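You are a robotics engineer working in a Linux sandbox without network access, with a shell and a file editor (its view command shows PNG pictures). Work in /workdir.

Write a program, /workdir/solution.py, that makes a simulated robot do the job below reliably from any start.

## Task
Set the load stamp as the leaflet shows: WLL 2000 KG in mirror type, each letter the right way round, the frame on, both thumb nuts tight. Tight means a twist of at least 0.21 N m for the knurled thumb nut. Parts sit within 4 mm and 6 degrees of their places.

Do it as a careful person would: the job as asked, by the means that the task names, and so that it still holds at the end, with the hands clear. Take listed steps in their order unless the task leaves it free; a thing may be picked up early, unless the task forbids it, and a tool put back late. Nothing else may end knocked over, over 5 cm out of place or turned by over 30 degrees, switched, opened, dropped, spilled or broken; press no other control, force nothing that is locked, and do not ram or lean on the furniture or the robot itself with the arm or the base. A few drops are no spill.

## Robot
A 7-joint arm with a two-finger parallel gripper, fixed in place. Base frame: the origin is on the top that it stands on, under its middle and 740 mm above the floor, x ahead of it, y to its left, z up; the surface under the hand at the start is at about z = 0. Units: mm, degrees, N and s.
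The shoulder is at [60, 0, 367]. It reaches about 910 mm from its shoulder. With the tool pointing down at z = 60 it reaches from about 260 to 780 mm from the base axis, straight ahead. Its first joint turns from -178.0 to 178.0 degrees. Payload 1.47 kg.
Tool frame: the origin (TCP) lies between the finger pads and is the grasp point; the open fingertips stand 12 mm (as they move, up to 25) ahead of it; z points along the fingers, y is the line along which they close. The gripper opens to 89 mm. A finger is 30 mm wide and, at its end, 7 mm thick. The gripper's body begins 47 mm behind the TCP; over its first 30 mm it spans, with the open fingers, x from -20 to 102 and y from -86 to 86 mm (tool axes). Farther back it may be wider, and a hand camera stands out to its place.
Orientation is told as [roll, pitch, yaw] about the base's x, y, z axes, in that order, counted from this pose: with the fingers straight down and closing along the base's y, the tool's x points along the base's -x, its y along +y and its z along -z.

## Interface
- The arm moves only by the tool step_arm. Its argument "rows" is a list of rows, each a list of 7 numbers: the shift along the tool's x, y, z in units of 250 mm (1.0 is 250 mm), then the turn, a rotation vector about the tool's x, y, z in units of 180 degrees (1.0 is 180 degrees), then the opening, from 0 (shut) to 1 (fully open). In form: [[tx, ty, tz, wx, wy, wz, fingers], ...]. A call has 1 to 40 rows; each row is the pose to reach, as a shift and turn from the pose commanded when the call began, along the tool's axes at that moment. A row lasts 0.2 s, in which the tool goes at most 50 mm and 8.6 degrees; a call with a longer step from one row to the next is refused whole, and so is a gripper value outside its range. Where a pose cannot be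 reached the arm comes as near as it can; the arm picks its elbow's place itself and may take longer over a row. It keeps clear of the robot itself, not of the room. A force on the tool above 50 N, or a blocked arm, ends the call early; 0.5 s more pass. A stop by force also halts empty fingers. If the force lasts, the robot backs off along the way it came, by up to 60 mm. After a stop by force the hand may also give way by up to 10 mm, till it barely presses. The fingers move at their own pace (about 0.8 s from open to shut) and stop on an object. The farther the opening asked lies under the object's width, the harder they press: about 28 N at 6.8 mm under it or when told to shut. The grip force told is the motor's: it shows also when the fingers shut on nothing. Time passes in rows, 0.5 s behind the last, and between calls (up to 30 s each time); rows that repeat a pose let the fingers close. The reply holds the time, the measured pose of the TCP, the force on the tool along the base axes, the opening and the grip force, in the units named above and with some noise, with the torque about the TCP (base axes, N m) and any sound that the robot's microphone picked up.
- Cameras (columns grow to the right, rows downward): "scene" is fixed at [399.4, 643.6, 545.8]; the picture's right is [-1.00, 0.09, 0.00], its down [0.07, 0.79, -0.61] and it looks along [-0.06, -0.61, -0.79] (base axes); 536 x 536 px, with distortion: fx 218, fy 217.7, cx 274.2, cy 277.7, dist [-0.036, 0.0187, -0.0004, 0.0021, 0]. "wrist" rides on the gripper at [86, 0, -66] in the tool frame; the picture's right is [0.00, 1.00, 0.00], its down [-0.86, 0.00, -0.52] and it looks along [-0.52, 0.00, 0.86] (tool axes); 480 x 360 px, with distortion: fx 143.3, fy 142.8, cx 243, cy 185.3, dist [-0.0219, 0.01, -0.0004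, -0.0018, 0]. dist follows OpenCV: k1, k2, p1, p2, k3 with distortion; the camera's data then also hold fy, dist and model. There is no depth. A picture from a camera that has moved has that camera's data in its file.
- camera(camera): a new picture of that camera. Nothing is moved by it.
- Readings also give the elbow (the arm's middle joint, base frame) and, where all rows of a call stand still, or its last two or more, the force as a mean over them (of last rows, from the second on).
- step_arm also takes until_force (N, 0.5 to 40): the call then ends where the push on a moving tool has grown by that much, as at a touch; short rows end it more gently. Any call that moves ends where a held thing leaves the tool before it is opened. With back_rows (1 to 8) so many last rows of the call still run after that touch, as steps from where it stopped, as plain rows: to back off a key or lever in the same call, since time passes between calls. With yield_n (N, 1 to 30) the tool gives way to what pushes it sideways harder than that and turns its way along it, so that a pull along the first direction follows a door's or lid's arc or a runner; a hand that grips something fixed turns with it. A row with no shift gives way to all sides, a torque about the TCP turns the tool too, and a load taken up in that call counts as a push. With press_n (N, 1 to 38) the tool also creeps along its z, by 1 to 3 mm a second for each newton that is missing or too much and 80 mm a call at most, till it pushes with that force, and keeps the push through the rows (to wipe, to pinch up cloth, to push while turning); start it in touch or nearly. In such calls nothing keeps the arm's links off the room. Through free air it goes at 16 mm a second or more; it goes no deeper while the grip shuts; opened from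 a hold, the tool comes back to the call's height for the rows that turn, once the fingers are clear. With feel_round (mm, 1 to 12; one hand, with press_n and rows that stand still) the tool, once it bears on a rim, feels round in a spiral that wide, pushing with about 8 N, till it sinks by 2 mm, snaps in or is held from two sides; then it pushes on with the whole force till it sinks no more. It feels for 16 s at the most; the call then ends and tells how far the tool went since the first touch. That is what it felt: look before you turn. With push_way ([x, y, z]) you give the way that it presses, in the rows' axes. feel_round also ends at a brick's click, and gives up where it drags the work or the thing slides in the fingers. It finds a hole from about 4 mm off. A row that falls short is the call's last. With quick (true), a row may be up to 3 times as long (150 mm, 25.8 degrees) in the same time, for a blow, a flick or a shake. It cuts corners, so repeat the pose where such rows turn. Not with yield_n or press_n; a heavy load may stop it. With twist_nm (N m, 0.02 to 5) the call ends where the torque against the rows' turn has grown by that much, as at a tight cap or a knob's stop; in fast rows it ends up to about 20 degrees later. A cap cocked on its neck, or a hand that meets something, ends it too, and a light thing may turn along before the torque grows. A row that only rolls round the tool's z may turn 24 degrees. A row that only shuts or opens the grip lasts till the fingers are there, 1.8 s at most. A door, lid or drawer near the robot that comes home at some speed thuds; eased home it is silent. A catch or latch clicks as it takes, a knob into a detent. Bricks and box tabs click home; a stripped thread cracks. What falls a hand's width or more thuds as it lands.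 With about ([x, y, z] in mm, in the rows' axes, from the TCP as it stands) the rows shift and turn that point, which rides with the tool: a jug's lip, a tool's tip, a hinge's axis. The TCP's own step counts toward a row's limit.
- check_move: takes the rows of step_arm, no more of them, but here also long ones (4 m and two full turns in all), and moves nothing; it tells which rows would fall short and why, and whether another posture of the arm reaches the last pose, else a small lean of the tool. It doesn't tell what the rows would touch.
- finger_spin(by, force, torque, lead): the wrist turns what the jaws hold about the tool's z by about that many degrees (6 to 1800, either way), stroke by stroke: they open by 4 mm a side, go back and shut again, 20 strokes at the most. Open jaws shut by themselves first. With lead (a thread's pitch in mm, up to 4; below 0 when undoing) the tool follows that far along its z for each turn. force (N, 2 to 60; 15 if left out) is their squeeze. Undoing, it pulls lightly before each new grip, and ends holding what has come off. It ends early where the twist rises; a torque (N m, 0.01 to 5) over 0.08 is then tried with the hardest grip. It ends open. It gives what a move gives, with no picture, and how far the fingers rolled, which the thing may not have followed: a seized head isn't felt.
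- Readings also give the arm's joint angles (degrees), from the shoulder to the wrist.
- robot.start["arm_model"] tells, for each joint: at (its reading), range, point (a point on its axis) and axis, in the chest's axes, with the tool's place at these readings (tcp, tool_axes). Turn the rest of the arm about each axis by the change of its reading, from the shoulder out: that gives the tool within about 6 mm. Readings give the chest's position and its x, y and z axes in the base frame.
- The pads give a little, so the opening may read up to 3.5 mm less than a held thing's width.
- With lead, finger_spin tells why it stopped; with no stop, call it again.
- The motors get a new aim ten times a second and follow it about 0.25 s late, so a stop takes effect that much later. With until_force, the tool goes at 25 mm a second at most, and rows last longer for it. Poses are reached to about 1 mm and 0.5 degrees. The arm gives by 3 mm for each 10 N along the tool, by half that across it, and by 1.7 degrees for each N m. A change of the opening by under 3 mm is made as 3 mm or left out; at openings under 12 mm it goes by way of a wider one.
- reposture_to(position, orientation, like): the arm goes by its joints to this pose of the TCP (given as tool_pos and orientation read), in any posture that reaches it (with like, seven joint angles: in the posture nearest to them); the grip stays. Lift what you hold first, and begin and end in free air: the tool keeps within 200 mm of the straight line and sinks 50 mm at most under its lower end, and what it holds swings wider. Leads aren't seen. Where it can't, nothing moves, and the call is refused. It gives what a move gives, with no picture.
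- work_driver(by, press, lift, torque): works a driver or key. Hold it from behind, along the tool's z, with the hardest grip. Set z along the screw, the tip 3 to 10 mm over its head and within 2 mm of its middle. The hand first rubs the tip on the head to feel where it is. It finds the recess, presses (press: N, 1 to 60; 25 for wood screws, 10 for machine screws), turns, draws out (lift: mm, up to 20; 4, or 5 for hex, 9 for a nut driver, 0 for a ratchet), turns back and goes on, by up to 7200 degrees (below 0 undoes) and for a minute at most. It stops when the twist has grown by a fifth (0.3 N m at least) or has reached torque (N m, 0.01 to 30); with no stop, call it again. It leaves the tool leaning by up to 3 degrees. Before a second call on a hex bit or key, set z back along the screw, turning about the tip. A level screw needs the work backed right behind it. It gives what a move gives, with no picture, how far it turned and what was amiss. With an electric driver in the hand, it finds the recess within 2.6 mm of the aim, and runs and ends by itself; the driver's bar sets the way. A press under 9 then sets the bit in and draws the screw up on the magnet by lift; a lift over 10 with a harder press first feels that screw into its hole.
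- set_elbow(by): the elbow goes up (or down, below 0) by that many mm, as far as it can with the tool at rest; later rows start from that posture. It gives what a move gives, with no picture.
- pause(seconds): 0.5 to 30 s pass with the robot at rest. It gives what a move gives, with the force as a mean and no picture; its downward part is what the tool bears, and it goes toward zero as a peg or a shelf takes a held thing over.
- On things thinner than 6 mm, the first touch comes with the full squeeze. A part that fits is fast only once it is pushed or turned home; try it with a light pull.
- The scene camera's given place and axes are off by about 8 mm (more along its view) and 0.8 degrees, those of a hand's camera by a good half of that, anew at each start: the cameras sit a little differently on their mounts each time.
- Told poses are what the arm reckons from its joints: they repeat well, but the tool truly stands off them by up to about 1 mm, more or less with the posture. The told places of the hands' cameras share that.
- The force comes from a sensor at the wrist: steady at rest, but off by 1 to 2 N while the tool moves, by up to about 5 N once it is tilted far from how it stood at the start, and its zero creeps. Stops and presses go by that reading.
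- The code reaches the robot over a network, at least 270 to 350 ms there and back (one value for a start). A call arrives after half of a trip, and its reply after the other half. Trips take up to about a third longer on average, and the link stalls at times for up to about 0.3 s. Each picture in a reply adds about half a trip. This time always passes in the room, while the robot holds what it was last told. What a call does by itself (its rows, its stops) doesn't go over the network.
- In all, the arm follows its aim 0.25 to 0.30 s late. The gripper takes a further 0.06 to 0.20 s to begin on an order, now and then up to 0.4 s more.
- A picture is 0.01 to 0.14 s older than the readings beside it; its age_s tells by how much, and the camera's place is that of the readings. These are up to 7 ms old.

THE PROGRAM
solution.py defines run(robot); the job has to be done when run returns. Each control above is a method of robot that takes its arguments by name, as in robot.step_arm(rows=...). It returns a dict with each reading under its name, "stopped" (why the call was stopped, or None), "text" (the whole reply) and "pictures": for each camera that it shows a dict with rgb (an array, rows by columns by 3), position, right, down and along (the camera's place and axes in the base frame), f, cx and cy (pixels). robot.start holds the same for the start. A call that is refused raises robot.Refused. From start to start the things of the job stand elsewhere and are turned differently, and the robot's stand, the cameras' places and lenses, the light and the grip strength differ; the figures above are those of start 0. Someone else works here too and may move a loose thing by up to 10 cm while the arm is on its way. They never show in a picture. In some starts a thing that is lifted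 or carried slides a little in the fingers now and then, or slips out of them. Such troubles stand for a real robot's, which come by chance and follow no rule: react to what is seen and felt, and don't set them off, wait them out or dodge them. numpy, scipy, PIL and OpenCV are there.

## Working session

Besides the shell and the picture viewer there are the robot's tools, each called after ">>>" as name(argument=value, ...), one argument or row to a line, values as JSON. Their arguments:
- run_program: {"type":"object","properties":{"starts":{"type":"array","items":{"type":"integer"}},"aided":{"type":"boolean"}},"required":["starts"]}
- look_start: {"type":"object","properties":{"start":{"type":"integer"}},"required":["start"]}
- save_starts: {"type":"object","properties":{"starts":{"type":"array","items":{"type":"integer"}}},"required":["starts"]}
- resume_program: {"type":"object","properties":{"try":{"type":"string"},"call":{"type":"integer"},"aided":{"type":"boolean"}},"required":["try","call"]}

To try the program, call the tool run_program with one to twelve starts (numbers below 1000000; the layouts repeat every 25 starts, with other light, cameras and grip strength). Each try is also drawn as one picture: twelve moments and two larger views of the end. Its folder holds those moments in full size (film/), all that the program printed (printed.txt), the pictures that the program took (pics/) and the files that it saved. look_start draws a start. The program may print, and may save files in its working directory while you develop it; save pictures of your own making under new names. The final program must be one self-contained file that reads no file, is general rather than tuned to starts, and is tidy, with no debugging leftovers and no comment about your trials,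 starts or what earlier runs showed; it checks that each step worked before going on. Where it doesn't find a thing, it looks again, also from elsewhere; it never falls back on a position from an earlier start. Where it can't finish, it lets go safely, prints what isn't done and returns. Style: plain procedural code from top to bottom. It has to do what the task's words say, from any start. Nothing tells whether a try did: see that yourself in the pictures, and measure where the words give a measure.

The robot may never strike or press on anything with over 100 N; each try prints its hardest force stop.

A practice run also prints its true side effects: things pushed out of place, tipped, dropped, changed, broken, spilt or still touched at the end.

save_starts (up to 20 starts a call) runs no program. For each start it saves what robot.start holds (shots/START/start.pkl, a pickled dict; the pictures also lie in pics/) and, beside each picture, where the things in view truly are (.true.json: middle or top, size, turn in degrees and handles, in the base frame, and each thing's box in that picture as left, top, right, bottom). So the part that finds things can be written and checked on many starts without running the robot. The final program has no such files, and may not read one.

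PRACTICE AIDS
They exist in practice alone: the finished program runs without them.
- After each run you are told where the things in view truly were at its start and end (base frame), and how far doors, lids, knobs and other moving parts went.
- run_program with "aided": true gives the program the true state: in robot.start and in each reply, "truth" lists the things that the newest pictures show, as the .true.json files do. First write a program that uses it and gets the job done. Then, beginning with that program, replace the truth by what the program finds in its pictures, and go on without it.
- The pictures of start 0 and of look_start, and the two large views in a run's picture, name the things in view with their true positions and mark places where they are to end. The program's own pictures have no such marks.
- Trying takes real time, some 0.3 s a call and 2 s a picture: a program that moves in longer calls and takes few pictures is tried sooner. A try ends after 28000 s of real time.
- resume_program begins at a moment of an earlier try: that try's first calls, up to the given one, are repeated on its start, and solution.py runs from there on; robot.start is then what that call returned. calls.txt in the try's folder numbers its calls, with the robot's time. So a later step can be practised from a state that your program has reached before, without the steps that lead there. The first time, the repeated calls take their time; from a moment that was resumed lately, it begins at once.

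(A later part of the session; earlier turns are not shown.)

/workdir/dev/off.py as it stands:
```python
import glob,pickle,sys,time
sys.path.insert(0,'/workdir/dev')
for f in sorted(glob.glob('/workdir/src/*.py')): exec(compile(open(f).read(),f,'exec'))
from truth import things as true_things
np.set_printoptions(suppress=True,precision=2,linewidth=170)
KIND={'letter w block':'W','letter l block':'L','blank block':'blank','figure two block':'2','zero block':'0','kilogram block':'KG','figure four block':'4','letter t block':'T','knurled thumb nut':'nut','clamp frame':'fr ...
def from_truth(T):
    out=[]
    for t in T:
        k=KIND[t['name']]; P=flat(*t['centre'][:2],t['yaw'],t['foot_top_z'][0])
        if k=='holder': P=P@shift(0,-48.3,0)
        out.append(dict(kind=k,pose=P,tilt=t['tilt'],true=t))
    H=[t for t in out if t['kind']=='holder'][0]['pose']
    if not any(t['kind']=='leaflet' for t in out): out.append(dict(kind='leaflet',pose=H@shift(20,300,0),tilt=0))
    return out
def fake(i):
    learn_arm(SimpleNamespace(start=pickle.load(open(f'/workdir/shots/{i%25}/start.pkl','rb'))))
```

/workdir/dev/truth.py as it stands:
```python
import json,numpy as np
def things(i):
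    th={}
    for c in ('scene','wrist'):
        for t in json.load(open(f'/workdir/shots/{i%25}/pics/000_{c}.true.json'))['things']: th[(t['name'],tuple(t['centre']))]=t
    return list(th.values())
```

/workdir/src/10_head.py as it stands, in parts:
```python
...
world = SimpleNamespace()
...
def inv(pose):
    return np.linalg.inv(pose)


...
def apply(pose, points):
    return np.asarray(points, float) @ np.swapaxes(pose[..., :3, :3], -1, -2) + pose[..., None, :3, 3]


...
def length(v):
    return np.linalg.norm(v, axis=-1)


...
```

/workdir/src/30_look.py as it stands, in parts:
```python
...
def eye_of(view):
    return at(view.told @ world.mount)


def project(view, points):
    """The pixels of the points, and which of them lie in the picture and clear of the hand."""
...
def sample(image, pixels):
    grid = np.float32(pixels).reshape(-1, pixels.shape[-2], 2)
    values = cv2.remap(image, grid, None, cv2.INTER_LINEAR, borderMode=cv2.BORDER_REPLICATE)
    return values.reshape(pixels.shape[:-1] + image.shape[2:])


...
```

>>> run_program(
  starts=[104,107,109,110,111,113,115,117,120,122,123,124],
  aided=true,
)

```text
start 104: the program ran to its end; ended at 275 s after 175 calls; force stops 0; side effects: none; picture: runs/014_start104/film.png
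truly, at the start (base frame, mm): letter w block middle [439.0, 195.0, 24.0], turned 145.0 degrees; letter l block middle [468.0, 684.0, 8.0], turned -179.0 degrees; letter l block middle [554.0, 120.0, 15.0], turned 176.0 degrees; blank block middle [102.0, 603.0, 11.0], turned 72.0 degrees; figure two block middle [212.0, 480.0, 15.0], turned -83.0 degrees; zero block middle [457.0, 318.0, 15.0], turned 15.0 degrees; zero block middle [402.0, 663.0, 24.0], turned 23.0 degrees; zero block middle [459.0, 261.0, 15.0], turned 103.0 degrees; kilogram block middle [212.0, 416.0, 15.0], turned 137.0 degrees; clamp frame middle [117.0, 361.0, 24.0], turned -73.0 degrees; knurled thumb nut middle [437.0, 521.0, 7.0], turned -3.0 degrees; knurled thumb nut middle [369.0, 286.0, 7.0], turned -94.0 degrees; letter t block middle [420.0, 85.0, 24.0], turned -91.0 degrees; type board middle [362.0, 120.0, 11.0], turned -85.0 degrees; type holder middle [337.0, 384.0, 22.0], turned -84.0 degrees; leaflet middle [590.0, 412.0, 133.0], turned -84.0 degrees
truly, at the end (base frame, mm): letter l block middle [468.0, 684.0, 8.0], turned -179.0 degrees; letter l block middle [554.0, 120.0, 15.0], turned 176.0 degrees; blank block middle [102.0, 603.0, 11.0], turned 72.0 degrees; figure two block middle [212.0, 480.0, 15.0], turned -83.0 degrees; zero block middle [402.0, 663.0, 24.0], turned 23.0 degrees; kilogram block middle [212.0, 416.0, 15.0], turned 137.0 degrees; clamp frame middle [117.0, 361.0, 24.0], turned -73.0 degrees; knurled thumb nut middle [369.0, 286.0, 7.0], turned -94.0 degrees; type board middle [314.0, 638.0, 11.0], turned -85.0 degrees; leaflet middle [590.0, 412.0, 133.0], turned -84.0 degrees; type holder middle [337.0, 384.0, 22.0], turned -84.0 degrees
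none ras [138.68  -8.88   0.  ] [138.68  -8.88 250.  ]
none ('close', 'letter l block', (554.0, 120.0, 15.0)) [551.51 120.17  20.  ] [568.31 177.76 135.  ]
far ('close', 'zero block', (402.0, 663.0, 24.0)) 32.0
far ('close', 'zero block', (402.0, 663.0, 24.0)) 32.0
none ('close', 'letter l block', (468.0, 684.0, 8.0)) [471.61 684.38  20.  ] [442.55 736.87 135.  ]
none ('close', 'letter l block', (468.0, 684.0, 8.0)) [471.61 684.38  20.  ] [531.6 683.3 135. ]
59 views

start 107: the program ran to its end; ended at 255 s after 161 calls; force stops 0; side effects: none; picture: runs/014_start107/film.png
truly, at the start (base frame, mm): letter w block middle [290.0, 153.0, 24.0], turned -1.0 degrees; letter l block middle [724.0, -454.0, 24.0], turned 94.0 degrees; letter l block middle [342.0, -213.0, 15.0], turned -125.0 degrees; blank block middle [630.0, -157.0, 11.0], turned -94.0 degrees; figure two block middle [468.0, -377.0, 15.0], turned 176.0 degrees; zero block middle [327.0, 211.0, 19.0], turned -137.0 degrees; zero block middle [762.0, -413.0, 24.0], turned -96.0 degrees; zero block middle [152.0, -77.0, 15.0], turned 154.0 degrees; kilogram block middle [490.0, -17.0, 15.0], turned 35.0 degrees; clamp frame middle [692.0, -100.0, 24.0], turned 128.0 degrees; knurled thumb nut middle [460.0, -225.0, 7.0], turned 138.0 degrees; knurled thumb nut middle [340.0, -87.0, 7.0], turned 140.0 degrees; type holder middle [447.0, -171.0, 22.0], turned 128.0 degrees; leaflet middle [261.0, -329.0, 133.0], turned 128.0 degrees; figure four block middle [570.0, -407.0, 24.0], turned 127.0 degrees; frame rest middle [692.0, -100.0, 11.0], turned 128.0 degrees
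truly, at the end (base frame, mm): letter w block middle [290.0, 153.0, 24.0], turned -1.0 degrees; letter l block middle [342.0, -213.0, 15.0], turned -125.0 degrees; blank block middle [630.0, -157.0, 11.0], turned -94.0 degrees; figure two block middle [468.0, -377.0, 15.0], turned 176.0 degrees; zero block middle [327.0, 211.0, 19.0], turned -137.0 degrees; zero block middle [762.0, -413.0, 24.0], turned -96.0 degrees; zero block middle [152.0, -77.0, 15.0], turned 154.0 degrees; kilogram block middle [490.0, -17.0, 15.0], turned 35.0 degrees; clamp frame middle [692.0, -100.0, 24.0], turned 128.0 degrees; knurled thumb nut middle [460.0, -225.0, 7.0], turned 138.0 degrees; knurled thumb nut middle [340.0, -87.0, 7.0], turned 140.0 degrees; type holder middle [447.0, -171.0, 22.0], turned 128.0 degrees; type board middle [304.0, 100.0, 11.0], turned 104.0 degrees; letter t block middle [241.0, 126.0, 24.0], turned 98.0 degrees; frame rest middle [692.0, -100.0, 11.0], turned 128.0 degrees; leaflet middle [261.0, -329.0, 133.0], turned 128.0 degrees
none ras [ 862.58 -315.85    0.  ] [ 862.58 -315.85  250.  ]
none ras [139.06  57.95   0.  ] [139.06  57.95 250.  ]
far ('close', 'zero block', (152.0, -77.0, 15.0)) 78.0
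none ('close', 'zero block', (152.0, -77.0, 15.0)) [157.22 -73.21  20.  ] [109.29 -37.12 135.  ]
none ('close', 'zero block', (152.0, -77.0, 15.0)) [157.22 -73.21  20.  ] [ 149.92 -132.77  135.  ]
far ('close', 'figure two block', (468.0, -377.0, 15.0)) 32.0
none ('close', 'letter l block', (724.0, -454.0, 24.0)) [ 725.65 -449.83   20.  ] [ 779.6  -423.57  135.  ]
none ('close', 'letter l block', (724.0, -454.0, 24.0)) [ 725.65 -449.83   20.  ] [ 721.41 -509.68  135.  ]
none ('close', 'zero block', (762.0, -413.0, 24.0)) [ 761.49 -407.53   20.  ] [ 813.53 -377.67  135.  ]
none ('close', 'zero block', (762.0, -413.0, 24.0)) [ 761.49 -407.53   20.  ] [ 761.32 -467.53  135.  ]
55 views

start 109: the program ran to its end; ended at 278 s after 176 calls; force stops 0; side effects: none; picture: runs/014_start109/film.png
truly, at the start (base frame, mm): letter w block middle [199.0, -156.0, 24.0], turned 137.0 degrees; letter l block middle [569.0, 323.0, 24.0], turned 7.0 degrees; letter l block middle [597.0, 0.0, 15.0], turned -68.0 degrees; blank block middle [613.0, 294.0, 20.0], turned 163.0 degrees; figure two block middle [653.0, 421.0, 20.0], turned -2.0 degrees; zero block middle [219.0, -287.0, 15.0], turned -154.0 degrees; zero block middle [790.0, 345.0, 10.0], turned -149.0 degrees; zero block middle [280.0, -138.0, 24.0], turned -101.0 degrees; kilogram block middle [465.0, -125.0, 15.0], turned -35.0 degrees; clamp frame middle [334.0, 205.0, 24.0], turned -145.0 degrees; knurled thumb nut middle [671.0, 99.0, 7.0], turned 165.0 degrees; knurled thumb nut middle [476.0, -57.0, 7.0], turned -171.0 degrees; frame rest middle [334.0, 205.0, 11.0], turned -145.0 degrees; type holder middle [469.0, 31.0, 22.0], turned -138.0 degrees
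truly, at the end (base frame, mm): letter w block middle [199.0, -156.0, 24.0], turned 137.0 degrees; letter l block middle [569.0, 323.0, 24.0], turned 7.0 degrees; letter l block middle [597.0, 0.0, 15.0], turned -68.0 degrees; figure two block middle [653.0, 421.0, 20.0], turned -2.0 degrees; zero block middle [219.0, -287.0, 15.0], turned -154.0 degrees; zero block middle [790.0, 345.0, 10.0], turned -149.0 degrees; zero block middle [280.0, -138.0, 24.0], turned -101.0 degrees; kilogram block middle [465.0, -125.0, 15.0], turned -35.0 degrees; clamp frame middle [334.0, 205.0, 24.0], turned -145.0 degrees; knurled thumb nut middle [671.0, 99.0, 7.0], turned 165.0 degrees; knurled thumb nut middle [476.0, -57.0, 7.0], turned -171.0 degrees; type board middle [634.0, 313.0, 11.0], turned -126.0 degrees; figure four block middle [655.0, 248.0, 24.0], turned -119.0 degrees
none ras [ 34.58 -39.49   0.  ] [ 34.58 -39.49 250.  ]
far ('close', 'letter w block', (199.0, -156.0, 24.0)) 33.0
far ('close', 'zero block', (280.0, -138.0, 24.0)) 32.0
far ('close', 'figure two block', (653.0, 421.0, 20.0)) 33.0
far ('close', 'figure two block', (653.0, 421.0, 20.0)) 34.0
none ('close', 'zero block', (790.0, 345.0, 10.0)) [793.61 345.38  20.  ] [798.62 405.17 135.  ]
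none ('close', 'zero block', (790.0, 345.0, 10.0)) [793.61 345.38  20.  ] [842.89 311.14 135.  ]
60 views

start 110: the program ran to its end; ended at 309 s after 185 calls; force stops 0; side effects: none; picture: runs/014_start110/film.png
truly, at the start (base frame, mm): letter w block middle [218.0, -73.0, 24.0], turned 44.0 degrees; letter l block middle [593.0, 94.0, 15.0], turned 165.0 degrees; letter l block middle [351.0, -141.0, 24.0], turned -54.0 degrees; blank block middle [348.0, 142.0, 11.0], turned 106.0 degrees; figure two block middle [442.0, 393.0, 15.0], turned -134.0 degrees; zero block middle [163.0, -244.0, 15.0], turned 135.0 degrees; zero block middle [584.0, 479.0, 15.0], turned -143.0 degrees; zero block middle [244.0, -141.0, 24.0], turned -103.0 degrees; kilogram block middle [248.0, -233.0, 20.0], turned 169.0 degrees; clamp frame middle [252.0, 217.0, 24.0], turned -149.0 degrees; knurled thumb nut middle [549.0, 42.0, 7.0], turned 49.0 degrees; knurled thumb nut middle [488.0, -29.0, 7.0], turned -92.0 degrees; type holder middle [440.0, 80.0, 22.0], turned -129.0 degrees; frame rest middle [252.0, 217.0, 11.0], turned -149.0 degrees; figure four block middle [628.0, 224.0, 24.0], turned -122.0 degrees; type board middle [610.0, 290.0, 11.0], turned -129.0 degrees
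truly, at the end (base frame, mm): letter w block middle [218.0, -73.0, 24.0], turned 44.0 degrees; letter l block middle [593.0, 94.0, 15.0], turned 165.0 degrees; letter l block middle [351.0, -141.0, 24.0], turned -54.0 degrees; blank block middle [348.0, 142.0, 11.0], turned 106.0 degrees; figure two block middle [442.0, 393.0, 15.0], turned -134.0 degrees; zero block middle [163.0, -244.0, 15.0], turned 135.0 degrees; zero block middle [584.0, 479.0, 15.0], turned -143.0 degrees; zero block middle [244.0, -141.0, 24.0], turned -103.0 degrees; kilogram block middle [248.0, -233.0, 20.0], turned 169.0 degrees; clamp frame middle [252.0, 217.0, 24.0], turned -149.0 degrees; knurled thumb nut middle [549.0, 42.0, 7.0], turned 49.0 degrees; knurled thumb nut middle [488.0, -29.0, 7.0], turned -92.0 degrees; type board middle [610.0, 290.0, 11.0], turned -129.0 degrees; figure four block middle [628.0, 224.0, 24.0], turned -122.0 degrees; type holder middle [440.0, 80.0, 22.0], turned -129.0 degrees; frame rest middle [252.0, 217.0, 11.0], turned -149.0 degrees
none ras [ 21.96 -57.58   0.  ] [ 21.96 -57.58 250.  ]
far ('close', 'zero block', (163.0, -244.0, 15.0)) 32.0
far ('close', 'letter w block', (218.0, -73.0, 24.0)) 32.0
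none ('close', 'letter w block', (218.0, -73.0, 24.0)) [215.86 -71.55  20.  ] [161.33 -46.52 135.  ]
far ('close', 'letter w block', (218.0, -73.0, 24.0)) 32.0
far ('close', 'zero block', (584.0, 479.0, 15.0)) 33.0
far ('close', 'zero block', (584.0, 479.0, 15.0)) 33.0
61 views

start 111: the program ran to its end; ended at 284 s after 180 calls; force stops 0; side effects: none; picture: runs/014_start111/film.png
truly, at the start (base frame, mm): letter w block middle [151.0, -257.0, 15.0], turned -78.0 degrees; letter l block middle [423.0, 315.0, 15.0], turned -24.0 degrees; letter l block middle [328.0, 81.0, 15.0], turned -120.0 degrees; blank block middle [764.0, 250.0, 11.0], turned 170.0 degrees; figure two block middle [765.0, 184.0, 24.0], turned -132.0 degrees; zero block middle [109.0, -184.0, 10.0], turned 24.0 degrees; zero block middle [696.0, 233.0, 24.0], turned -41.0 degrees; zero block middle [266.0, -171.0, 24.0], turned 39.0 degrees; kilogram block middle [337.0, -169.0, 24.0], turned 76.0 degrees; clamp frame middle [266.0, 130.0, 24.0], turned -129.0 degrees; knurled thumb nut middle [555.0, -55.0, 7.0], turned -174.0 degrees; knurled thumb nut middle [455.0, -133.0, 7.0], turned 173.0 degrees; type holder middle [446.0, 12.0, 22.0], turned -136.0 degrees; frame rest middle [266.0, 130.0, 11.0], turned -129.0 degrees; figure four block middle [652.0, 130.0, 24.0], turned -130.0 degrees; type board middle [643.0, 197.0, 11.0], turned -136.0 degrees
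truly, at the end (base frame, mm): letter w block middle [151.0, -257.0, 15.0], turned -78.0 degrees; letter l block middle [423.0, 315.0, 15.0], turned -24.0 degrees; letter l block middle [328.0, 81.0, 15.0], turned -120.0 degrees; blank block middle [764.0, 250.0, 11.0], turned 170.0 degrees; figure two block middle [765.0, 184.0, 24.0], turned -132.0 degrees; zero block middle [109.0, -184.0, 10.0], turned 24.0 degrees; zero block middle [696.0, 233.0, 24.0], turned -41.0 degrees; zero block middle [266.0, -171.0, 24.0], turned 39.0 degrees; kilogram block middle [337.0, -169.0, 24.0], turned 76.0 degrees; clamp frame middle [266.0, 130.0, 24.0], turned -129.0 degrees; knurled thumb nut middle [555.0, -55.0, 7.0], turned -174.0 degrees; knurled thumb nut middle [455.0, -133.0, 7.0], turned 173.0 degrees; figure four block middle [652.0, 130.0, 24.0], turned -130.0 degrees; type board middle [643.0, 197.0, 11.0], turned -136.0 degrees; leaflet middle [639.0, -165.0, 133.0], turned -136.0 degrees; type holder middle [446.0, 12.0, 22.0], turned -136.0 degrees
none ras [ 14.31 -73.6    0.  ] [ 14.31 -73.6  250.  ]
far ('close', 'zero block', (109.0, -184.0, 10.0)) 32.0
far ('close', 'zero block', (109.0, -184.0, 10.0)) 32.0
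far ('close', 'zero block', (266.0, -171.0, 24.0)) 33.0
far ('close', 'knurled thumb nut', (455.0, -133.0, 7.0)) 33.0
far ('close', 'figure two block', (765.0, 184.0, 24.0)) 33.0
far ('close', 'figure two block', (765.0, 184.0, 24.0)) 33.0
far ('close', 'blank block', (764.0, 250.0, 11.0)) 33.0
far ('close', 'blank block', (764.0, 250.0, 11.0)) 32.0
62 views

start 113: the program ran to its end; ended at 317 s after 178 calls; force stops 0; side effects: none; picture: runs/014_start113/film.png
truly, at the start (base frame, mm): letter w block middle [251.0, 16.0, 24.0], turned -115.0 degrees; letter l block middle [224.0, 706.0, 24.0], turned -89.0 degrees; letter l block middle [382.0, 8.0, 19.0], turned 174.0 degrees; blank block middle [128.0, 544.0, 11.0], turned 105.0 degrees; figure two block middle [342.0, 773.0, 15.0], turned 177.0 degrees; zero block middle [362.0, 170.0, 24.0], turned -175.0 degrees; zero block middle [66.0, 497.0, 15.0], turned 38.0 degrees; zero block middle [232.0, 115.0, 24.0], turned -26.0 degrees; kilogram block middle [353.0, -68.0, 15.0], turned 93.0 degrees; clamp frame middle [70.0, 316.0, 24.0], turned -89.0 degrees; knurled thumb nut middle [432.0, 431.0, 7.0], turned -168.0 degrees; knurled thumb nut middle [422.0, 291.0, 7.0], turned -115.0 degrees; letter t block middle [373.0, 68.0, 24.0], turned -92.0 degrees; type board middle [316.0, 104.0, 11.0], turned -86.0 degrees; leaflet middle [574.0, 362.0, 133.0], turned -91.0 degrees; type holder middle [320.0, 368.0, 22.0], turned -91.0 degrees
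truly, at the end (base frame, mm): letter w block middle [251.0, 16.0, 24.0], turned -115.0 degrees; letter l block middle [224.0, 706.0, 24.0], turned -89.0 degrees; letter l block middle [382.0, 8.0, 19.0], turned 174.0 degrees; blank block middle [128.0, 544.0, 11.0], turned 105.0 degrees; figure two block middle [342.0, 773.0, 15.0], turned 177.0 degrees; zero block middle [362.0, 170.0, 24.0], turned -175.0 degrees; zero block middle [66.0, 497.0, 15.0], turned 38.0 degrees; zero block middle [232.0, 115.0, 24.0], turned -26.0 degrees; kilogram block middle [353.0, -68.0, 15.0], turned 93.0 degrees; clamp frame middle [70.0, 316.0, 24.0], turned -89.0 degrees; knurled thumb nut middle [432.0, 431.0, 7.0], turned -168.0 degrees; knurled thumb nut middle [422.0, 291.0, 7.0], turned -115.0 degrees; frame rest middle [70.0, 316.0, 11.0], turned -89.0 degrees; type holder middle [320.0, 368.0, 22.0], turned -91.0 degrees; type board middle [338.0, 626.0, 11.0], turned -93.0 degrees; figure four block middle [391.0, 583.0, 24.0], turned -87.0 degrees
none ras [75.28  2.22  0.  ] [ 75.28   2.22 250.  ]
far ('close', 'letter w block', (251.0, 16.0, 24.0)) 32.0
far ('close', 'letter w block', (251.0, 16.0, 24.0)) 32.0
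far ('close', 'knurled thumb nut', (432.0, 431.0, 7.0)) 32.0
far ('close', 'letter l block', (224.0, 706.0, 24.0)) 32.0
far ('close', 'letter l block', (224.0, 706.0, 24.0)) 32.0
none ('close', 'figure two block', (342.0, 773.0, 15.0)) [341.49 778.47  20.  ] [302.82 824.35 135.  ]
far ('close', 'figure two block', (342.0, 773.0, 15.0)) 33.0
none ('close', 'figure two block', (342.0, 773.0, 15.0)) [341.49 778.47  20.  ] [400.55 789.01 135.  ]
60 views

start 115: the program ran to its end; ended at 306 s after 190 calls; force stops 0; side effects: none; picture: runs/014_start115/film.png
truly, at the start (base frame, mm): letter w block middle [257.0, -128.0, 13.0], turned 135.0 degrees; letter l block middle [616.0, 227.0, 24.0], turned 18.0 degrees; letter l block middle [123.0, -267.0, 24.0], turned -169.0 degrees; blank block middle [417.0, 275.0, 11.0], turned -166.0 degrees; figure two block middle [573.0, 117.0, 24.0], turned 75.0 degrees; zero block middle [210.0, -275.0, 24.0], turned -153.0 degrees; zero block middle [498.0, 152.0, 24.0], turned 147.0 degrees; zero block middle [397.0, -267.0, 15.0], turned -64.0 degrees; kilogram block middle [287.0, -441.0, 15.0], turned -34.0 degrees; clamp frame middle [278.0, 16.0, 24.0], turned -131.0 degrees; knurled thumb nut middle [532.0, -16.0, 7.0], turned -142.0 degrees; knurled thumb nut middle [341.0, -24.0, 7.0], turned 45.0 degrees; frame rest middle [278.0, 16.0, 11.0], turned -131.0 degrees; type holder middle [426.0, -89.0, 22.0], turned -136.0 degrees; figure four block middle [623.0, 70.0, 24.0], turned -133.0 degrees; type board middle [618.0, 138.0, 11.0], turned -140.0 degrees
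truly, at the end (base frame, mm): letter w block middle [257.0, -128.0, 13.0], turned 135.0 degrees; letter l block middle [616.0, 227.0, 24.0], turned 18.0 degrees; letter l block middle [123.0, -267.0, 24.0], turned -169.0 degrees; blank block middle [417.0, 275.0, 11.0], turned -166.0 degrees; figure two block middle [573.0, 117.0, 24.0], turned 75.0 degrees; zero block middle [210.0, -275.0, 24.0], turned -153.0 degrees; zero block middle [397.0, -267.0, 15.0], turned -64.0 degrees; kilogram block middle [287.0, -441.0, 15.0], turned -34.0 degrees; clamp frame middle [278.0, 16.0, 24.0], turned -131.0 degrees; knurled thumb nut middle [532.0, -16.0, 7.0], turned -142.0 degrees; knurled thumb nut middle [341.0, -24.0, 7.0], turned 45.0 degrees; letter t block middle [243.0, -345.0, 24.0], turned -142.0 degrees; type board middle [234.0, -278.0, 11.0], turned -136.0 degrees; leaflet middle [604.0, -271.0, 133.0], turned -136.0 degrees; type holder middle [426.0, -89.0, 22.0], turned -136.0 degrees; frame rest middle [278.0, 16.0, 11.0], turned -131.0 degrees
63 views

start 117: the program ran to its end; ended at 292 s after 178 calls; force stops 0; side effects: none; picture: runs/014_start117/film.png
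truly, at the start (base frame, mm): letter w block middle [727.0, -263.0, 24.0], turned -107.0 degrees; letter l block middle [336.0, -295.0, 15.0], turned 54.0 degrees; letter l block middle [578.0, -36.0, 15.0], turned 145.0 degrees; blank block middle [109.0, -399.0, 6.0], turned 83.0 degrees; figure two block middle [83.0, -256.0, 24.0], turned 108.0 degrees; zero block middle [652.0, -121.0, 24.0], turned -25.0 degrees; zero block middle [385.0, -295.0, 15.0], turned -170.0 degrees; zero block middle [441.0, -302.0, 15.0], turned 17.0 degrees; kilogram block middle [848.0, -217.0, 16.0], turned -13.0 degrees; clamp frame middle [441.0, -397.0, 24.0], turned 4.0 degrees; knurled thumb nut middle [243.0, -37.0, 7.0], turned -158.0 degrees; knurled thumb nut middle [476.0, -18.0, 7.0], turned -121.0 degrees; leaflet middle [378.0, 112.0, 133.0], turned 6.0 degrees; type holder middle [405.0, -141.0, 22.0], turned 6.0 degrees; figure four block middle [165.0, -186.0, 24.0], turned 21.0 degrees; type board middle [731.0, -204.0, 11.0], turned -1.0 degrees
truly, at the end (base frame, mm): letter w block middle [727.0, -263.0, 24.0], turned -107.0 degrees; letter l block middle [336.0, -295.0, 15.0], turned 54.0 degrees; letter l block middle [578.0, -36.0, 15.0], turned 145.0 degrees; blank block middle [109.0, -399.0, 6.0], turned 83.0 degrees; figure two block middle [83.0, -256.0, 24.0], turned 108.0 degrees; zero block middle [652.0, -121.0, 24.0], turned -25.0 degrees; zero block middle [385.0, -295.0, 15.0], turned -170.0 degrees; zero block middle [441.0, -302.0, 15.0], turned 17.0 degrees; kilogram block middle [848.0, -217.0, 16.0], turned -13.0 degrees; clamp frame middle [441.0, -397.0, 24.0], turned 4.0 degrees; knurled thumb nut middle [243.0, -37.0, 7.0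], turned -158.0 degrees; knurled thumb nut middle [476.0, -18.0, 7.0], turned -121.0 degrees; letter t block middle [771.0, -150.0, 24.0], turned -7.0 degrees; type board middle [731.0, -204.0, 11.0], turned -1.0 degrees; type holder middle [405.0, -141.0, 22.0], turned 6.0 degrees
none ras [ 26.4  -78.53   0.  ] [ 26.4  -78.53 250.  ]
far ('close', 'letter w block', (727.0, -263.0, 24.0)) 32.0
far ('close', 'letter w block', (727.0, -263.0, 24.0)) 33.0
far ('close', 'knurled thumb nut', (476.0, -18.0, 7.0)) 33.0
none ('close', 'knurled thumb nut', (243.0, -37.0, 7.0)) [240.19 -42.06  20.  ] [222.78  15.36 135.  ]
far ('close', 'knurled thumb nut', (243.0, -37.0, 7.0)) 32.0
far ('close', 'figure four block', (165.0, -186.0, 24.0)) 32.0
far ('close', 'figure four block', (165.0, -186.0, 24.0)) 32.0
far ('close', 'figure two block', (83.0, -256.0, 24.0)) 32.0
far ('close', 'letter t block', (771.0, -150.0, 24.0)) 32.0
far ('close', 'letter t block', (771.0, -150.0, 24.0)) 34.0
none ('close', 'kilogram block', (848.0, -217.0, 16.0)) [ 851.61 -216.62   20.  ] [ 894.26 -174.42  135.  ]
far ('close', 'kilogram block', (848.0, -217.0, 16.0)) 33.0
none ('close', 'kilogram block', (848.0, -217.0, 16.0)) [ 851.61 -216.62   20.  ] [ 866.84 -274.66  135.  ]
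59 views

start 120: the program ran to its end; ended at 275 s after 171 calls; force stops 0; side effects: none; picture: runs/014_start120/film.png
truly, at the start (base frame, mm): letter w block middle [385.0, 93.0, 24.0], turned 103.0 degrees; letter l block middle [266.0, 312.0, 15.0], turned -24.0 degrees; letter l block middle [497.0, 94.0, 15.0], turned -97.0 degrees; blank block middle [392.0, 724.0, 6.0], turned -50.0 degrees; figure two block middle [260.0, 649.0, 9.0], turned 172.0 degrees; zero block middle [330.0, 73.0, 24.0], turned -38.0 degrees; zero block middle [206.0, 562.0, 15.0], turned -117.0 degrees; zero block middle [210.0, -58.0, 24.0], turned 7.0 degrees; kilogram block middle [261.0, 371.0, 15.0], turned -107.0 degrees; clamp frame middle [148.0, 350.0, 24.0], turned -97.0 degrees; knurled thumb nut middle [533.0, 437.0, 7.0], turned -136.0 degrees; knurled thumb nut middle [497.0, 262.0, 7.0], turned -109.0 degrees; frame rest middle [148.0, 350.0, 11.0], turned -97.0 degrees; type holder middle [403.0, 310.0, 22.0], turned -94.0 degrees; type board middle [298.0, 7.0, 11.0], turned -88.0 degrees; figure four block middle [447.0, 565.0, 24.0], turned -97.0 degrees
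truly, at the end (base frame, mm): letter w block middle [385.0, 93.0, 24.0], turned 103.0 degrees; letter l block middle [266.0, 312.0, 15.0], turned -24.0 degrees; letter l block middle [497.0, 94.0, 15.0], turned -97.0 degrees; blank block middle [392.0, 724.0, 6.0], turned -50.0 degrees; figure two block middle [260.0, 649.0, 9.0], turned 172.0 degrees; zero block middle [330.0, 73.0, 24.0], turned -38.0 degrees; zero block middle [206.0, 562.0, 15.0], turned -117.0 degrees; kilogram block middle [261.0, 371.0, 15.0], turned -107.0 degrees; clamp frame middle [148.0, 350.0, 24.0], turned -97.0 degrees; knurled thumb nut middle [533.0, 437.0, 7.0], turned -136.0 degrees; knurled thumb nut middle [497.0, 262.0, 7.0], turned -109.0 degrees; type board middle [403.0, 617.0, 11.0], turned -104.0 degrees; type holder middle [403.0, 310.0, 22.0], turned -94.0 degrees; leaflet middle [665.0, 298.0, 133.0], turned -95.0 degrees
none ras [139.47 -42.48   0.  ] [139.47 -42.48 250.  ]
far ('close', 'zero block', (210.0, -58.0, 24.0)) 33.0
none ('close', 'zero block', (210.0, -58.0, 24.0)) [215.22 -54.21  20.  ] [158.57 -34.43 135.  ]
far ('close', 'zero block', (210.0, -58.0, 24.0)) 33.0
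far ('close', 'figure four block', (447.0, 565.0, 24.0)) 32.0
none ('close', 'blank block', (392.0, 724.0, 6.0)) [395.61 724.38  20.  ] [361.08 773.44 135.  ]
none ('close', 'blank block', (392.0, 724.0, 6.0)) [395.61 724.38  20.  ] [455.37 729.75 135.  ]
59 views

start 122: the program ran to its end; ended at 287 s after 181 calls; force stops 0; side effects: none; picture: runs/014_start122/film.png
truly, at the start (base frame, mm): letter w block middle [266.0, -201.0, 24.0], turned -160.0 degrees; letter l block middle [613.0, 186.0, 24.0], turned -6.0 degrees; letter l block middle [268.0, -261.0, 24.0], turned 7.0 degrees; blank block middle [675.0, 185.0, 20.0], turned 142.0 degrees; figure two block middle [554.0, 268.0, 15.0], turned 112.0 degrees; zero block middle [159.0, -322.0, 24.0], turned 155.0 degrees; zero block middle [629.0, -39.0, 10.0], turned -152.0 degrees; zero block middle [284.0, -24.0, 15.0], turned 88.0 degrees; kilogram block middle [105.0, -284.0, 24.0], turned -38.0 degrees; clamp frame middle [356.0, 162.0, 24.0], turned -123.0 degrees; knurled thumb nut middle [571.0, -114.0, 7.0], turned 143.0 degrees; knurled thumb nut middle [495.0, -187.0, 7.0], turned -166.0 degrees; frame rest middle [356.0, 162.0, 11.0], turned -123.0 degrees; type holder middle [450.0, -76.0, 22.0], turned -136.0 degrees; type board middle [659.0, 94.0, 11.0], turned -135.0 degrees; figure four block middle [670.0, 27.0, 24.0], turned -128.0 degrees
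truly, at the end (base frame, mm): letter w block middle [266.0, -201.0, 24.0], turned -160.0 degrees; letter l block middle [613.0, 186.0, 24.0], turned -6.0 degrees; letter l block middle [268.0, -261.0, 24.0], turned 7.0 degrees; blank block middle [675.0, 185.0, 20.0], turned 142.0 degrees; figure two block middle [554.0, 268.0, 15.0], turned 112.0 degrees; zero block middle [159.0, -322.0, 24.0], turned 155.0 degrees; zero block middle [629.0, -39.0, 10.0], turned -152.0 degrees; zero block middle [284.0, -24.0, 15.0], turned 88.0 degrees; kilogram block middle [105.0, -284.0, 24.0], turned -38.0 degrees; clamp frame middle [356.0, 162.0, 24.0], turned -123.0 degrees; knurled thumb nut middle [571.0, -114.0, 7.0], turned 143.0 degrees; knurled thumb nut middle [495.0, -187.0, 7.0], turned -166.0 degrees; frame rest middle [356.0, 162.0, 11.0], turned -123.0 degrees; type board middle [659.0, 94.0, 11.0], turned -135.0 degrees; figure four block middle [670.0, 27.0, 24.0], turned -128.0 degrees; type holder middle [450.0, -76.0, 22.0], turned -136.0 degrees
far ('close', 'knurled thumb nut', (571.0, -114.0, 7.0)) 33.0
63 views

start 123: the program ran to its end; ended at 301 s after 182 calls; force stops 0; side effects: none; picture: runs/014_start123/film.png
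truly, at the start (base frame, mm): letter w block middle [791.0, 202.0, 24.0], turned 159.0 degrees; letter l block middle [89.0, 467.0, 15.0], turned 22.0 degrees; letter l block middle [653.0, 171.0, 24.0], turned 58.0 degrees; blank block middle [49.0, 333.0, 16.0], turned 99.0 degrees; figure two block middle [166.0, 138.0, 15.0], turned 46.0 degrees; zero block middle [500.0, 419.0, 15.0], turned -107.0 degrees; zero block middle [318.0, 422.0, 15.0], turned -33.0 degrees; zero block middle [444.0, 183.0, 15.0], turned -170.0 degrees; kilogram block middle [718.0, 204.0, 24.0], turned 31.0 degrees; clamp frame middle [375.0, 85.0, 24.0], turned -16.0 degrees; knurled thumb nut middle [307.0, 363.0, 7.0], turned 5.0 degrees; knurled thumb nut middle [571.0, 307.0, 7.0], turned 5.0 degrees; type holder middle [418.0, 303.0, 22.0], turned -5.0 degrees; leaflet middle [411.0, 561.0, 133.0], turned -3.0 degrees; frame rest middle [375.0, 85.0, 11.0], turned -16.0 degrees; type board middle [708.0, 204.0, 11.0], turned -20.0 degrees
truly, at the end (base frame, mm): letter l block middle [89.0, 467.0, 15.0], turned 22.0 degrees; blank block middle [49.0, 333.0, 16.0], turned 99.0 degrees; figure two block middle [166.0, 138.0, 15.0], turned 46.0 degrees; zero block middle [500.0, 419.0, 15.0], turned -107.0 degrees; zero block middle [318.0, 422.0, 15.0], turned -33.0 degrees; zero block middle [444.0, 183.0, 15.0], turned -170.0 degrees; clamp frame middle [375.0, 85.0, 24.0], turned -16.0 degrees; knurled thumb nut middle [307.0, 363.0, 7.0], turned 5.0 degrees; knurled thumb nut middle [571.0, 307.0, 7.0], turned 5.0 degrees; type holder middle [418.0, 303.0, 22.0], turned -5.0 degrees; leaflet middle [411.0, 561.0, 133.0], turned -3.0 degrees; type board middle [708.0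, 204.0, 11.0], turned -20.0 degrees; frame rest middle [375.0, 85.0, 11.0], turned -16.0 degrees; figure four block middle [182.0, 391.0, 24.0], turned 11.0 degrees; letter t block middle [764.0, 242.0, 24.0], turned -26.0 degrees; type board middle [147.0, 333.0, 11.0], turned 5.0 degrees
none ras [28.64 97.85  0.  ] [ 28.64  97.85 250.  ]
far ('close', 'kilogram block', (718.0, 204.0, 24.0)) 32.0
far ('close', 'letter w block', (791.0, 202.0, 24.0)) 33.0
far ('close', 'letter w block', (791.0, 202.0, 24.0)) 33.0
far ('close', 'letter t block', (764.0, 242.0, 24.0)) 32.0
far ('close', 'letter t block', (764.0, 242.0, 24.0)) 35.0
far ('close', 'figure two block', (166.0, 138.0, 15.0)) 32.0
none ('close', 'figure two block', (166.0, 138.0, 15.0)) [156.7  137.12  20.  ] [122.12  88.09 135.  ]
far ('close', 'figure two block', (166.0, 138.0, 15.0)) 33.0
far ('close', 'knurled thumb nut', (307.0, 363.0, 7.0)) 32.0
61 views

start 124: the program ran to its end; ended at 283 s after 171 calls; force stops 0; side effects: none; picture: runs/014_start124/film.png
truly, at the start (base frame, mm): letter w block middle [355.0, -186.0, 15.0], turned -153.0 degrees; letter l block middle [590.0, 373.0, 20.0], turned 117.0 degrees; letter l block middle [444.0, 63.0, 8.0], turned 25.0 degrees; blank block middle [620.0, 495.0, 11.0], turned -96.0 degrees; figure two block middle [538.0, 466.0, 15.0], turned 177.0 degrees; zero block middle [247.0, -98.0, 15.0], turned 112.0 degrees; zero block middle [676.0, 327.0, 24.0], turned -103.0 degrees; zero block middle [396.0, -103.0, 24.0], turned 130.0 degrees; kilogram block middle [430.0, 0.0, 24.0], turned 44.0 degrees; clamp frame middle [372.0, 290.0, 24.0], turned -127.0 degrees; knurled thumb nut middle [711.0, 195.0, 7.0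], turned -124.0 degrees; knurled thumb nut middle [615.0, -3.0, 7.0], turned 65.0 degrees; frame rest middle [372.0, 290.0, 11.0], turned -127.0 degrees
truly, at the end (base frame, mm): letter w block middle [355.0, -186.0, 15.0], turned -153.0 degrees; letter l block middle [590.0, 373.0, 20.0], turned 117.0 degrees; letter l block middle [444.0, 63.0, 8.0], turned 25.0 degrees; blank block middle [620.0, 495.0, 11.0], turned -96.0 degrees; figure two block middle [538.0, 466.0, 15.0], turned 177.0 degrees; zero block middle [247.0, -98.0, 15.0], turned 112.0 degrees; zero block middle [676.0, 327.0, 24.0], turned -103.0 degrees; zero block middle [396.0, -103.0, 24.0], turned 130.0 degrees; kilogram block middle [430.0, 0.0, 24.0], turned 44.0 degrees; clamp frame middle [372.0, 290.0, 24.0], turned -127.0 degrees; knurled thumb nut middle [711.0, 195.0, 7.0], turned -124.0 degrees; knurled thumb nut middle [615.0, -3.0, 7.0], turned 65.0 degrees; type board middle [739.0, 379.0, 11.0], turned -129.0 degrees; figure four block middle [756.0, 313.0, 24.0], turned -122.0 degrees; type holder middle [594.0, 158.0, 22.0], turned -130.0 degrees; frame rest middle [372.0, 290.0, 11.0], turned -127.0 degrees
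none ras [779.51 485.34   0.  ] [779.51 485.34 250.  ]
none ras [909.74 376.06   0.  ] [909.74 376.06 250.  ]
far ('close', 'knurled thumb nut', (711.0, 195.0, 7.0)) 32.0
far ('close', 'zero block', (676.0, 327.0, 24.0)) 32.0
far ('close', 'figure four block', (756.0, 313.0, 24.0)) 32.0
none ('close', 'figure four block', (756.0, 313.0, 24.0)) [757.65 317.17  20.  ] [806.46 282.28 135.  ]
far ('close', 'blank block', (620.0, 495.0, 11.0)) 33.0
far ('close', 'blank block', (620.0, 495.0, 11.0)) 32.0
60 views
```

```bash
cd /workdir
cat >> dev/off.py <<'EOF'
DATA={int(f.split('start')[1].split('/')[0]):f for f in sorted(glob.glob('/workdir/runs/01[234]_start*/data.pkl'))}
def save(f,im): cv2.imwrite(f,np.ascontiguousarray(np.clip(im,0,255).astype(np.uint8)[...,::-1]) if im.ndim==3 else np.clip(im,0,255).astype(np.uint8))
def load(i):
    d=pickle.load(open(DATA[i],'rb')); fake(i)
    V=[SimpleNamespace(**dict(v,rgb=np.float32(v['rgb']))) for v in d['views']]
    world.mount=np.eye(4); world.things=[]; world.unseen=0; world.views=[]
    world.lens_in_hand=inv(V[0].tool)@V[0].told
    T=from_truth(d['truth'])
    return V,T
def tiles(t,k,f='/workdir/tmp/a.png'):
    t=[np.dstack([x]*3) if x.ndim==2 else x for x in t]
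    while len(t)%k: t.append(t[0]*0)
    save(f,np.vstack([np.hstack(t[r*k:r*k+k]) for r in range(len(t)//k)]))
def of(T,k): return [t for t in T if t['kind']==k]
EOF
cat > tmp/m1.py <<'EOF'
exec(open('dev/off.py').read())
out=[]
for i in (16,102,107,117,121,123):
    V,T=load(i); H=of(T,'holder')[0]['pose']
    g=np.stack(np.meshgrid(np.arange(-600,600,2.),np.arange(450,-350,-2.),[10.]),-1)[:,:,0]
    P=apply(H,g.reshape(-1,3)).reshape(g.shape)
    S=0;W=1e-20
    for v in V:
        if v.tag=='high':
            px,ok=project(v,P); d=P-eye_of(v); w=ok*(abs(d[...,2])/length(d))**8
            S=S+sample(v.rgb,px)*w[...,None]; W=W+w
    out.append(S/W[...,None]*1.3)
tiles(out,2)
EOF
python3 tmp/m1.py
```

```text
(no output)
```

View /workdir/tmp/a.png

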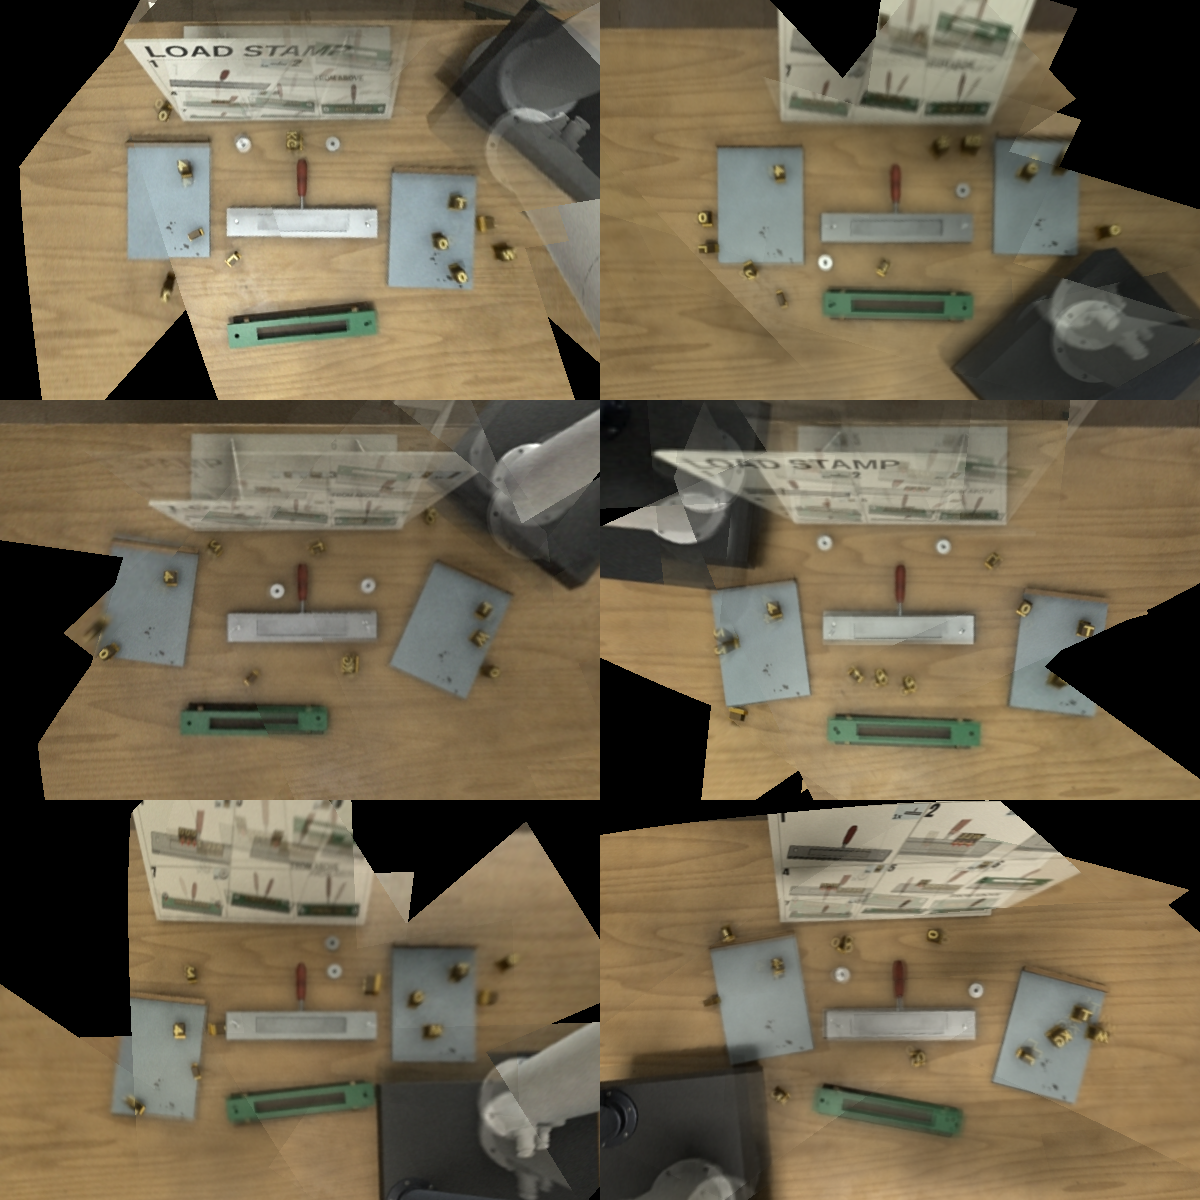

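```bash
cd /workdir && cat > tmp/m2.py <<'EOF'
exec(open('dev/off.py').read())
out=[]
for i in DATA:
    V,T=load(i); H=of(T,'holder')[0]['pose']; F=of(T,'frame')[0]['pose']; L=of(T,'leaflet')[0]['pose']; B=of(T,'board')[0]['pose']
    def col(P):
        c=[]
        for v in V:
            if v.tag in('high','mid'):
                px,ok=project(v,P); c+=list(np.log(sample(v.rgb,px)[ok]+4))
        c=np.median(c,0); return np.array([c[1],c[1]-c[0],c[2]-c[0]])
    r=np.random.default_rng(0).uniform(-1,1,(200,3))
    w=col(apply(H,r*[400,200,0]))
    print(i,w,*[col(P)-w for P in (apply(H,r*[140,20,0]+[0,0,22]),apply(F,r*[8,15,0]+[110,0,5]),apply(H,r*[3,20,0]+[0,90,20]),apply(B,r*[70,100,0]+[0,0,9]),apply(L,r*[200,0,0]+[0,-80,25]))])
    g=np.stack(np.meshgrid(np.arange(-300,300,2.),np.arange(300,-300,-2.),[100.]),-1)[:,:,0]
    S=0;W=1e-20
    for v in V:
        if v.tag in('high','ras','mid'):
            px,ok=project(v,g); d=g-eye_of(v); w=ok*(abs(d[...,2])/length(d))**8
            S=S+sample(v.rgb,px)*w[...,None]; W=W+w
    im=np.ascontiguousarray(S/W[...,None]*1.8); cv2.rectangle(im,(150-69,150-110),(150+69,150+60),(255,0,0),1); out.append(im)
tiles(out[:15],5)
EOF
python3 tmp/m2.py
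```

```text
16 [ 4.7  -0.09 -0.35] [0.22 0.12 0.37] [-0.01  0.57  0.55] [-0.69 -0.37 -0.28] [0.11 0.2  0.48] [-0.28  0.11  0.25]
102 [ 4.52 -0.08 -0.42] [0.01 0.1  0.36] [-0.05  0.6   0.58] [-0.2  -0.15 -0.15] [0.22 0.19 0.5 ] [-0.37  0.13  0.23]
105 [ 4.38 -0.15 -0.46] [0.32 0.11 0.36] [-0.02  0.54  0.5 ] [-0.75 -0.38 -0.39] [0.04 0.16 0.39] [-0.03  0.08  0.19]
106 [ 4.52 -0.07 -0.33] [0.15 0.1  0.33] [-0.19  0.6   0.58] [-0.58 -0.34 -0.29] [0.2  0.18 0.47] [-0.47  0.17  0.24]
121 [ 4.44 -0.11 -0.43] [0.25 0.13 0.38] [0.12 0.4  0.43] [-0.66 -0.38 -0.35] [0.09 0.17 0.42] [-0.37  0.14  0.2 ]
104 [ 4.42 -0.11 -0.37] [0.24 0.13 0.38] [-0.03  0.37  0.41] [-0.72 -0.4  -0.33] [0.13 0.18 0.46] [-0.31  0.11  0.15]
107 [ 4.39 -0.12 -0.41] [0.27 0.13 0.39] [-0.02  0.54  0.54] [-0.78 -0.42 -0.38] [0.1  0.19 0.47] [-0.22  0.12  0.22]
109 [ 4.48 -0.1  -0.36] [0.09 0.12 0.38] [-0.03  0.57  0.58] [-0.72 -0.37 -0.28] [0.07 0.18 0.46] [-0.13  0.14  0.25]
110 [ 4.41 -0.11 -0.41] [0.24 0.13 0.38] [-0.09  0.67  0.6 ] [-0.68 -0.41 -0.34] [0.25 0.2  0.48] [-0.31  0.14  0.2 ]
111 [ 4.26 -0.09 -0.39] [0.16 0.1  0.36] [-0.11  0.58  0.57] [-0.69 -0.45 -0.37] [0.22 0.17 0.46] [-0.17  0.1   0.25]
113 [ 4.71 -0.1  -0.41] [0.31 0.1  0.33] [-0.46  0.13  0.34] [-0.72 -0.45 -0.46] [0.09 0.15 0.4 ] [-0.17  0.07  0.12]
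115 [ 4.55 -0.12 -0.48] [0.1  0.09 0.35] [-0.07  0.63  0.57] [-0.67 -0.43 -0.43] [0.27 0.15 0.42] [-0.15  0.1   0.2 ]
117 [ 4.59 -0.13 -0.46] [0.3  0.16 0.43] [-0.13  0.65  0.64] [-0.72 -0.36 -0.24] [0.09 0.2  0.51] [-0.35  0.14  0.3 ]
120 [ 4.51 -0.12 -0.38] [0.01 0.12 0.34] [-0.03  0.6   0.56] [-0.7  -0.39 -0.41] [-0.    0.18  0.44] [-0.28  0.14  0.19]
122 [ 4.62 -0.13 -0.42] [0.1  0.1  0.32] [0.   0.54 0.5 ] [-0.63 -0.41 -0.43] [0.29 0.17 0.43] [-0.2   0.12  0.2 ]
123 [ 4.57 -0.12 -0.45] [0.13 0.11 0.38] [-0.    0.6   0.57] [-0.7  -0.37 -0.29] [0.17 0.17 0.47] [-0.09  0.11  0.27]
124 [ 4.44 -0.14 -0.48] [0.05 0.12 0.38] [-0.05  0.52  0.53] [-0.67 -0.42 -0.4 ] [0.08 0.18 0.46] [-0.48  0.16  0.24]
```

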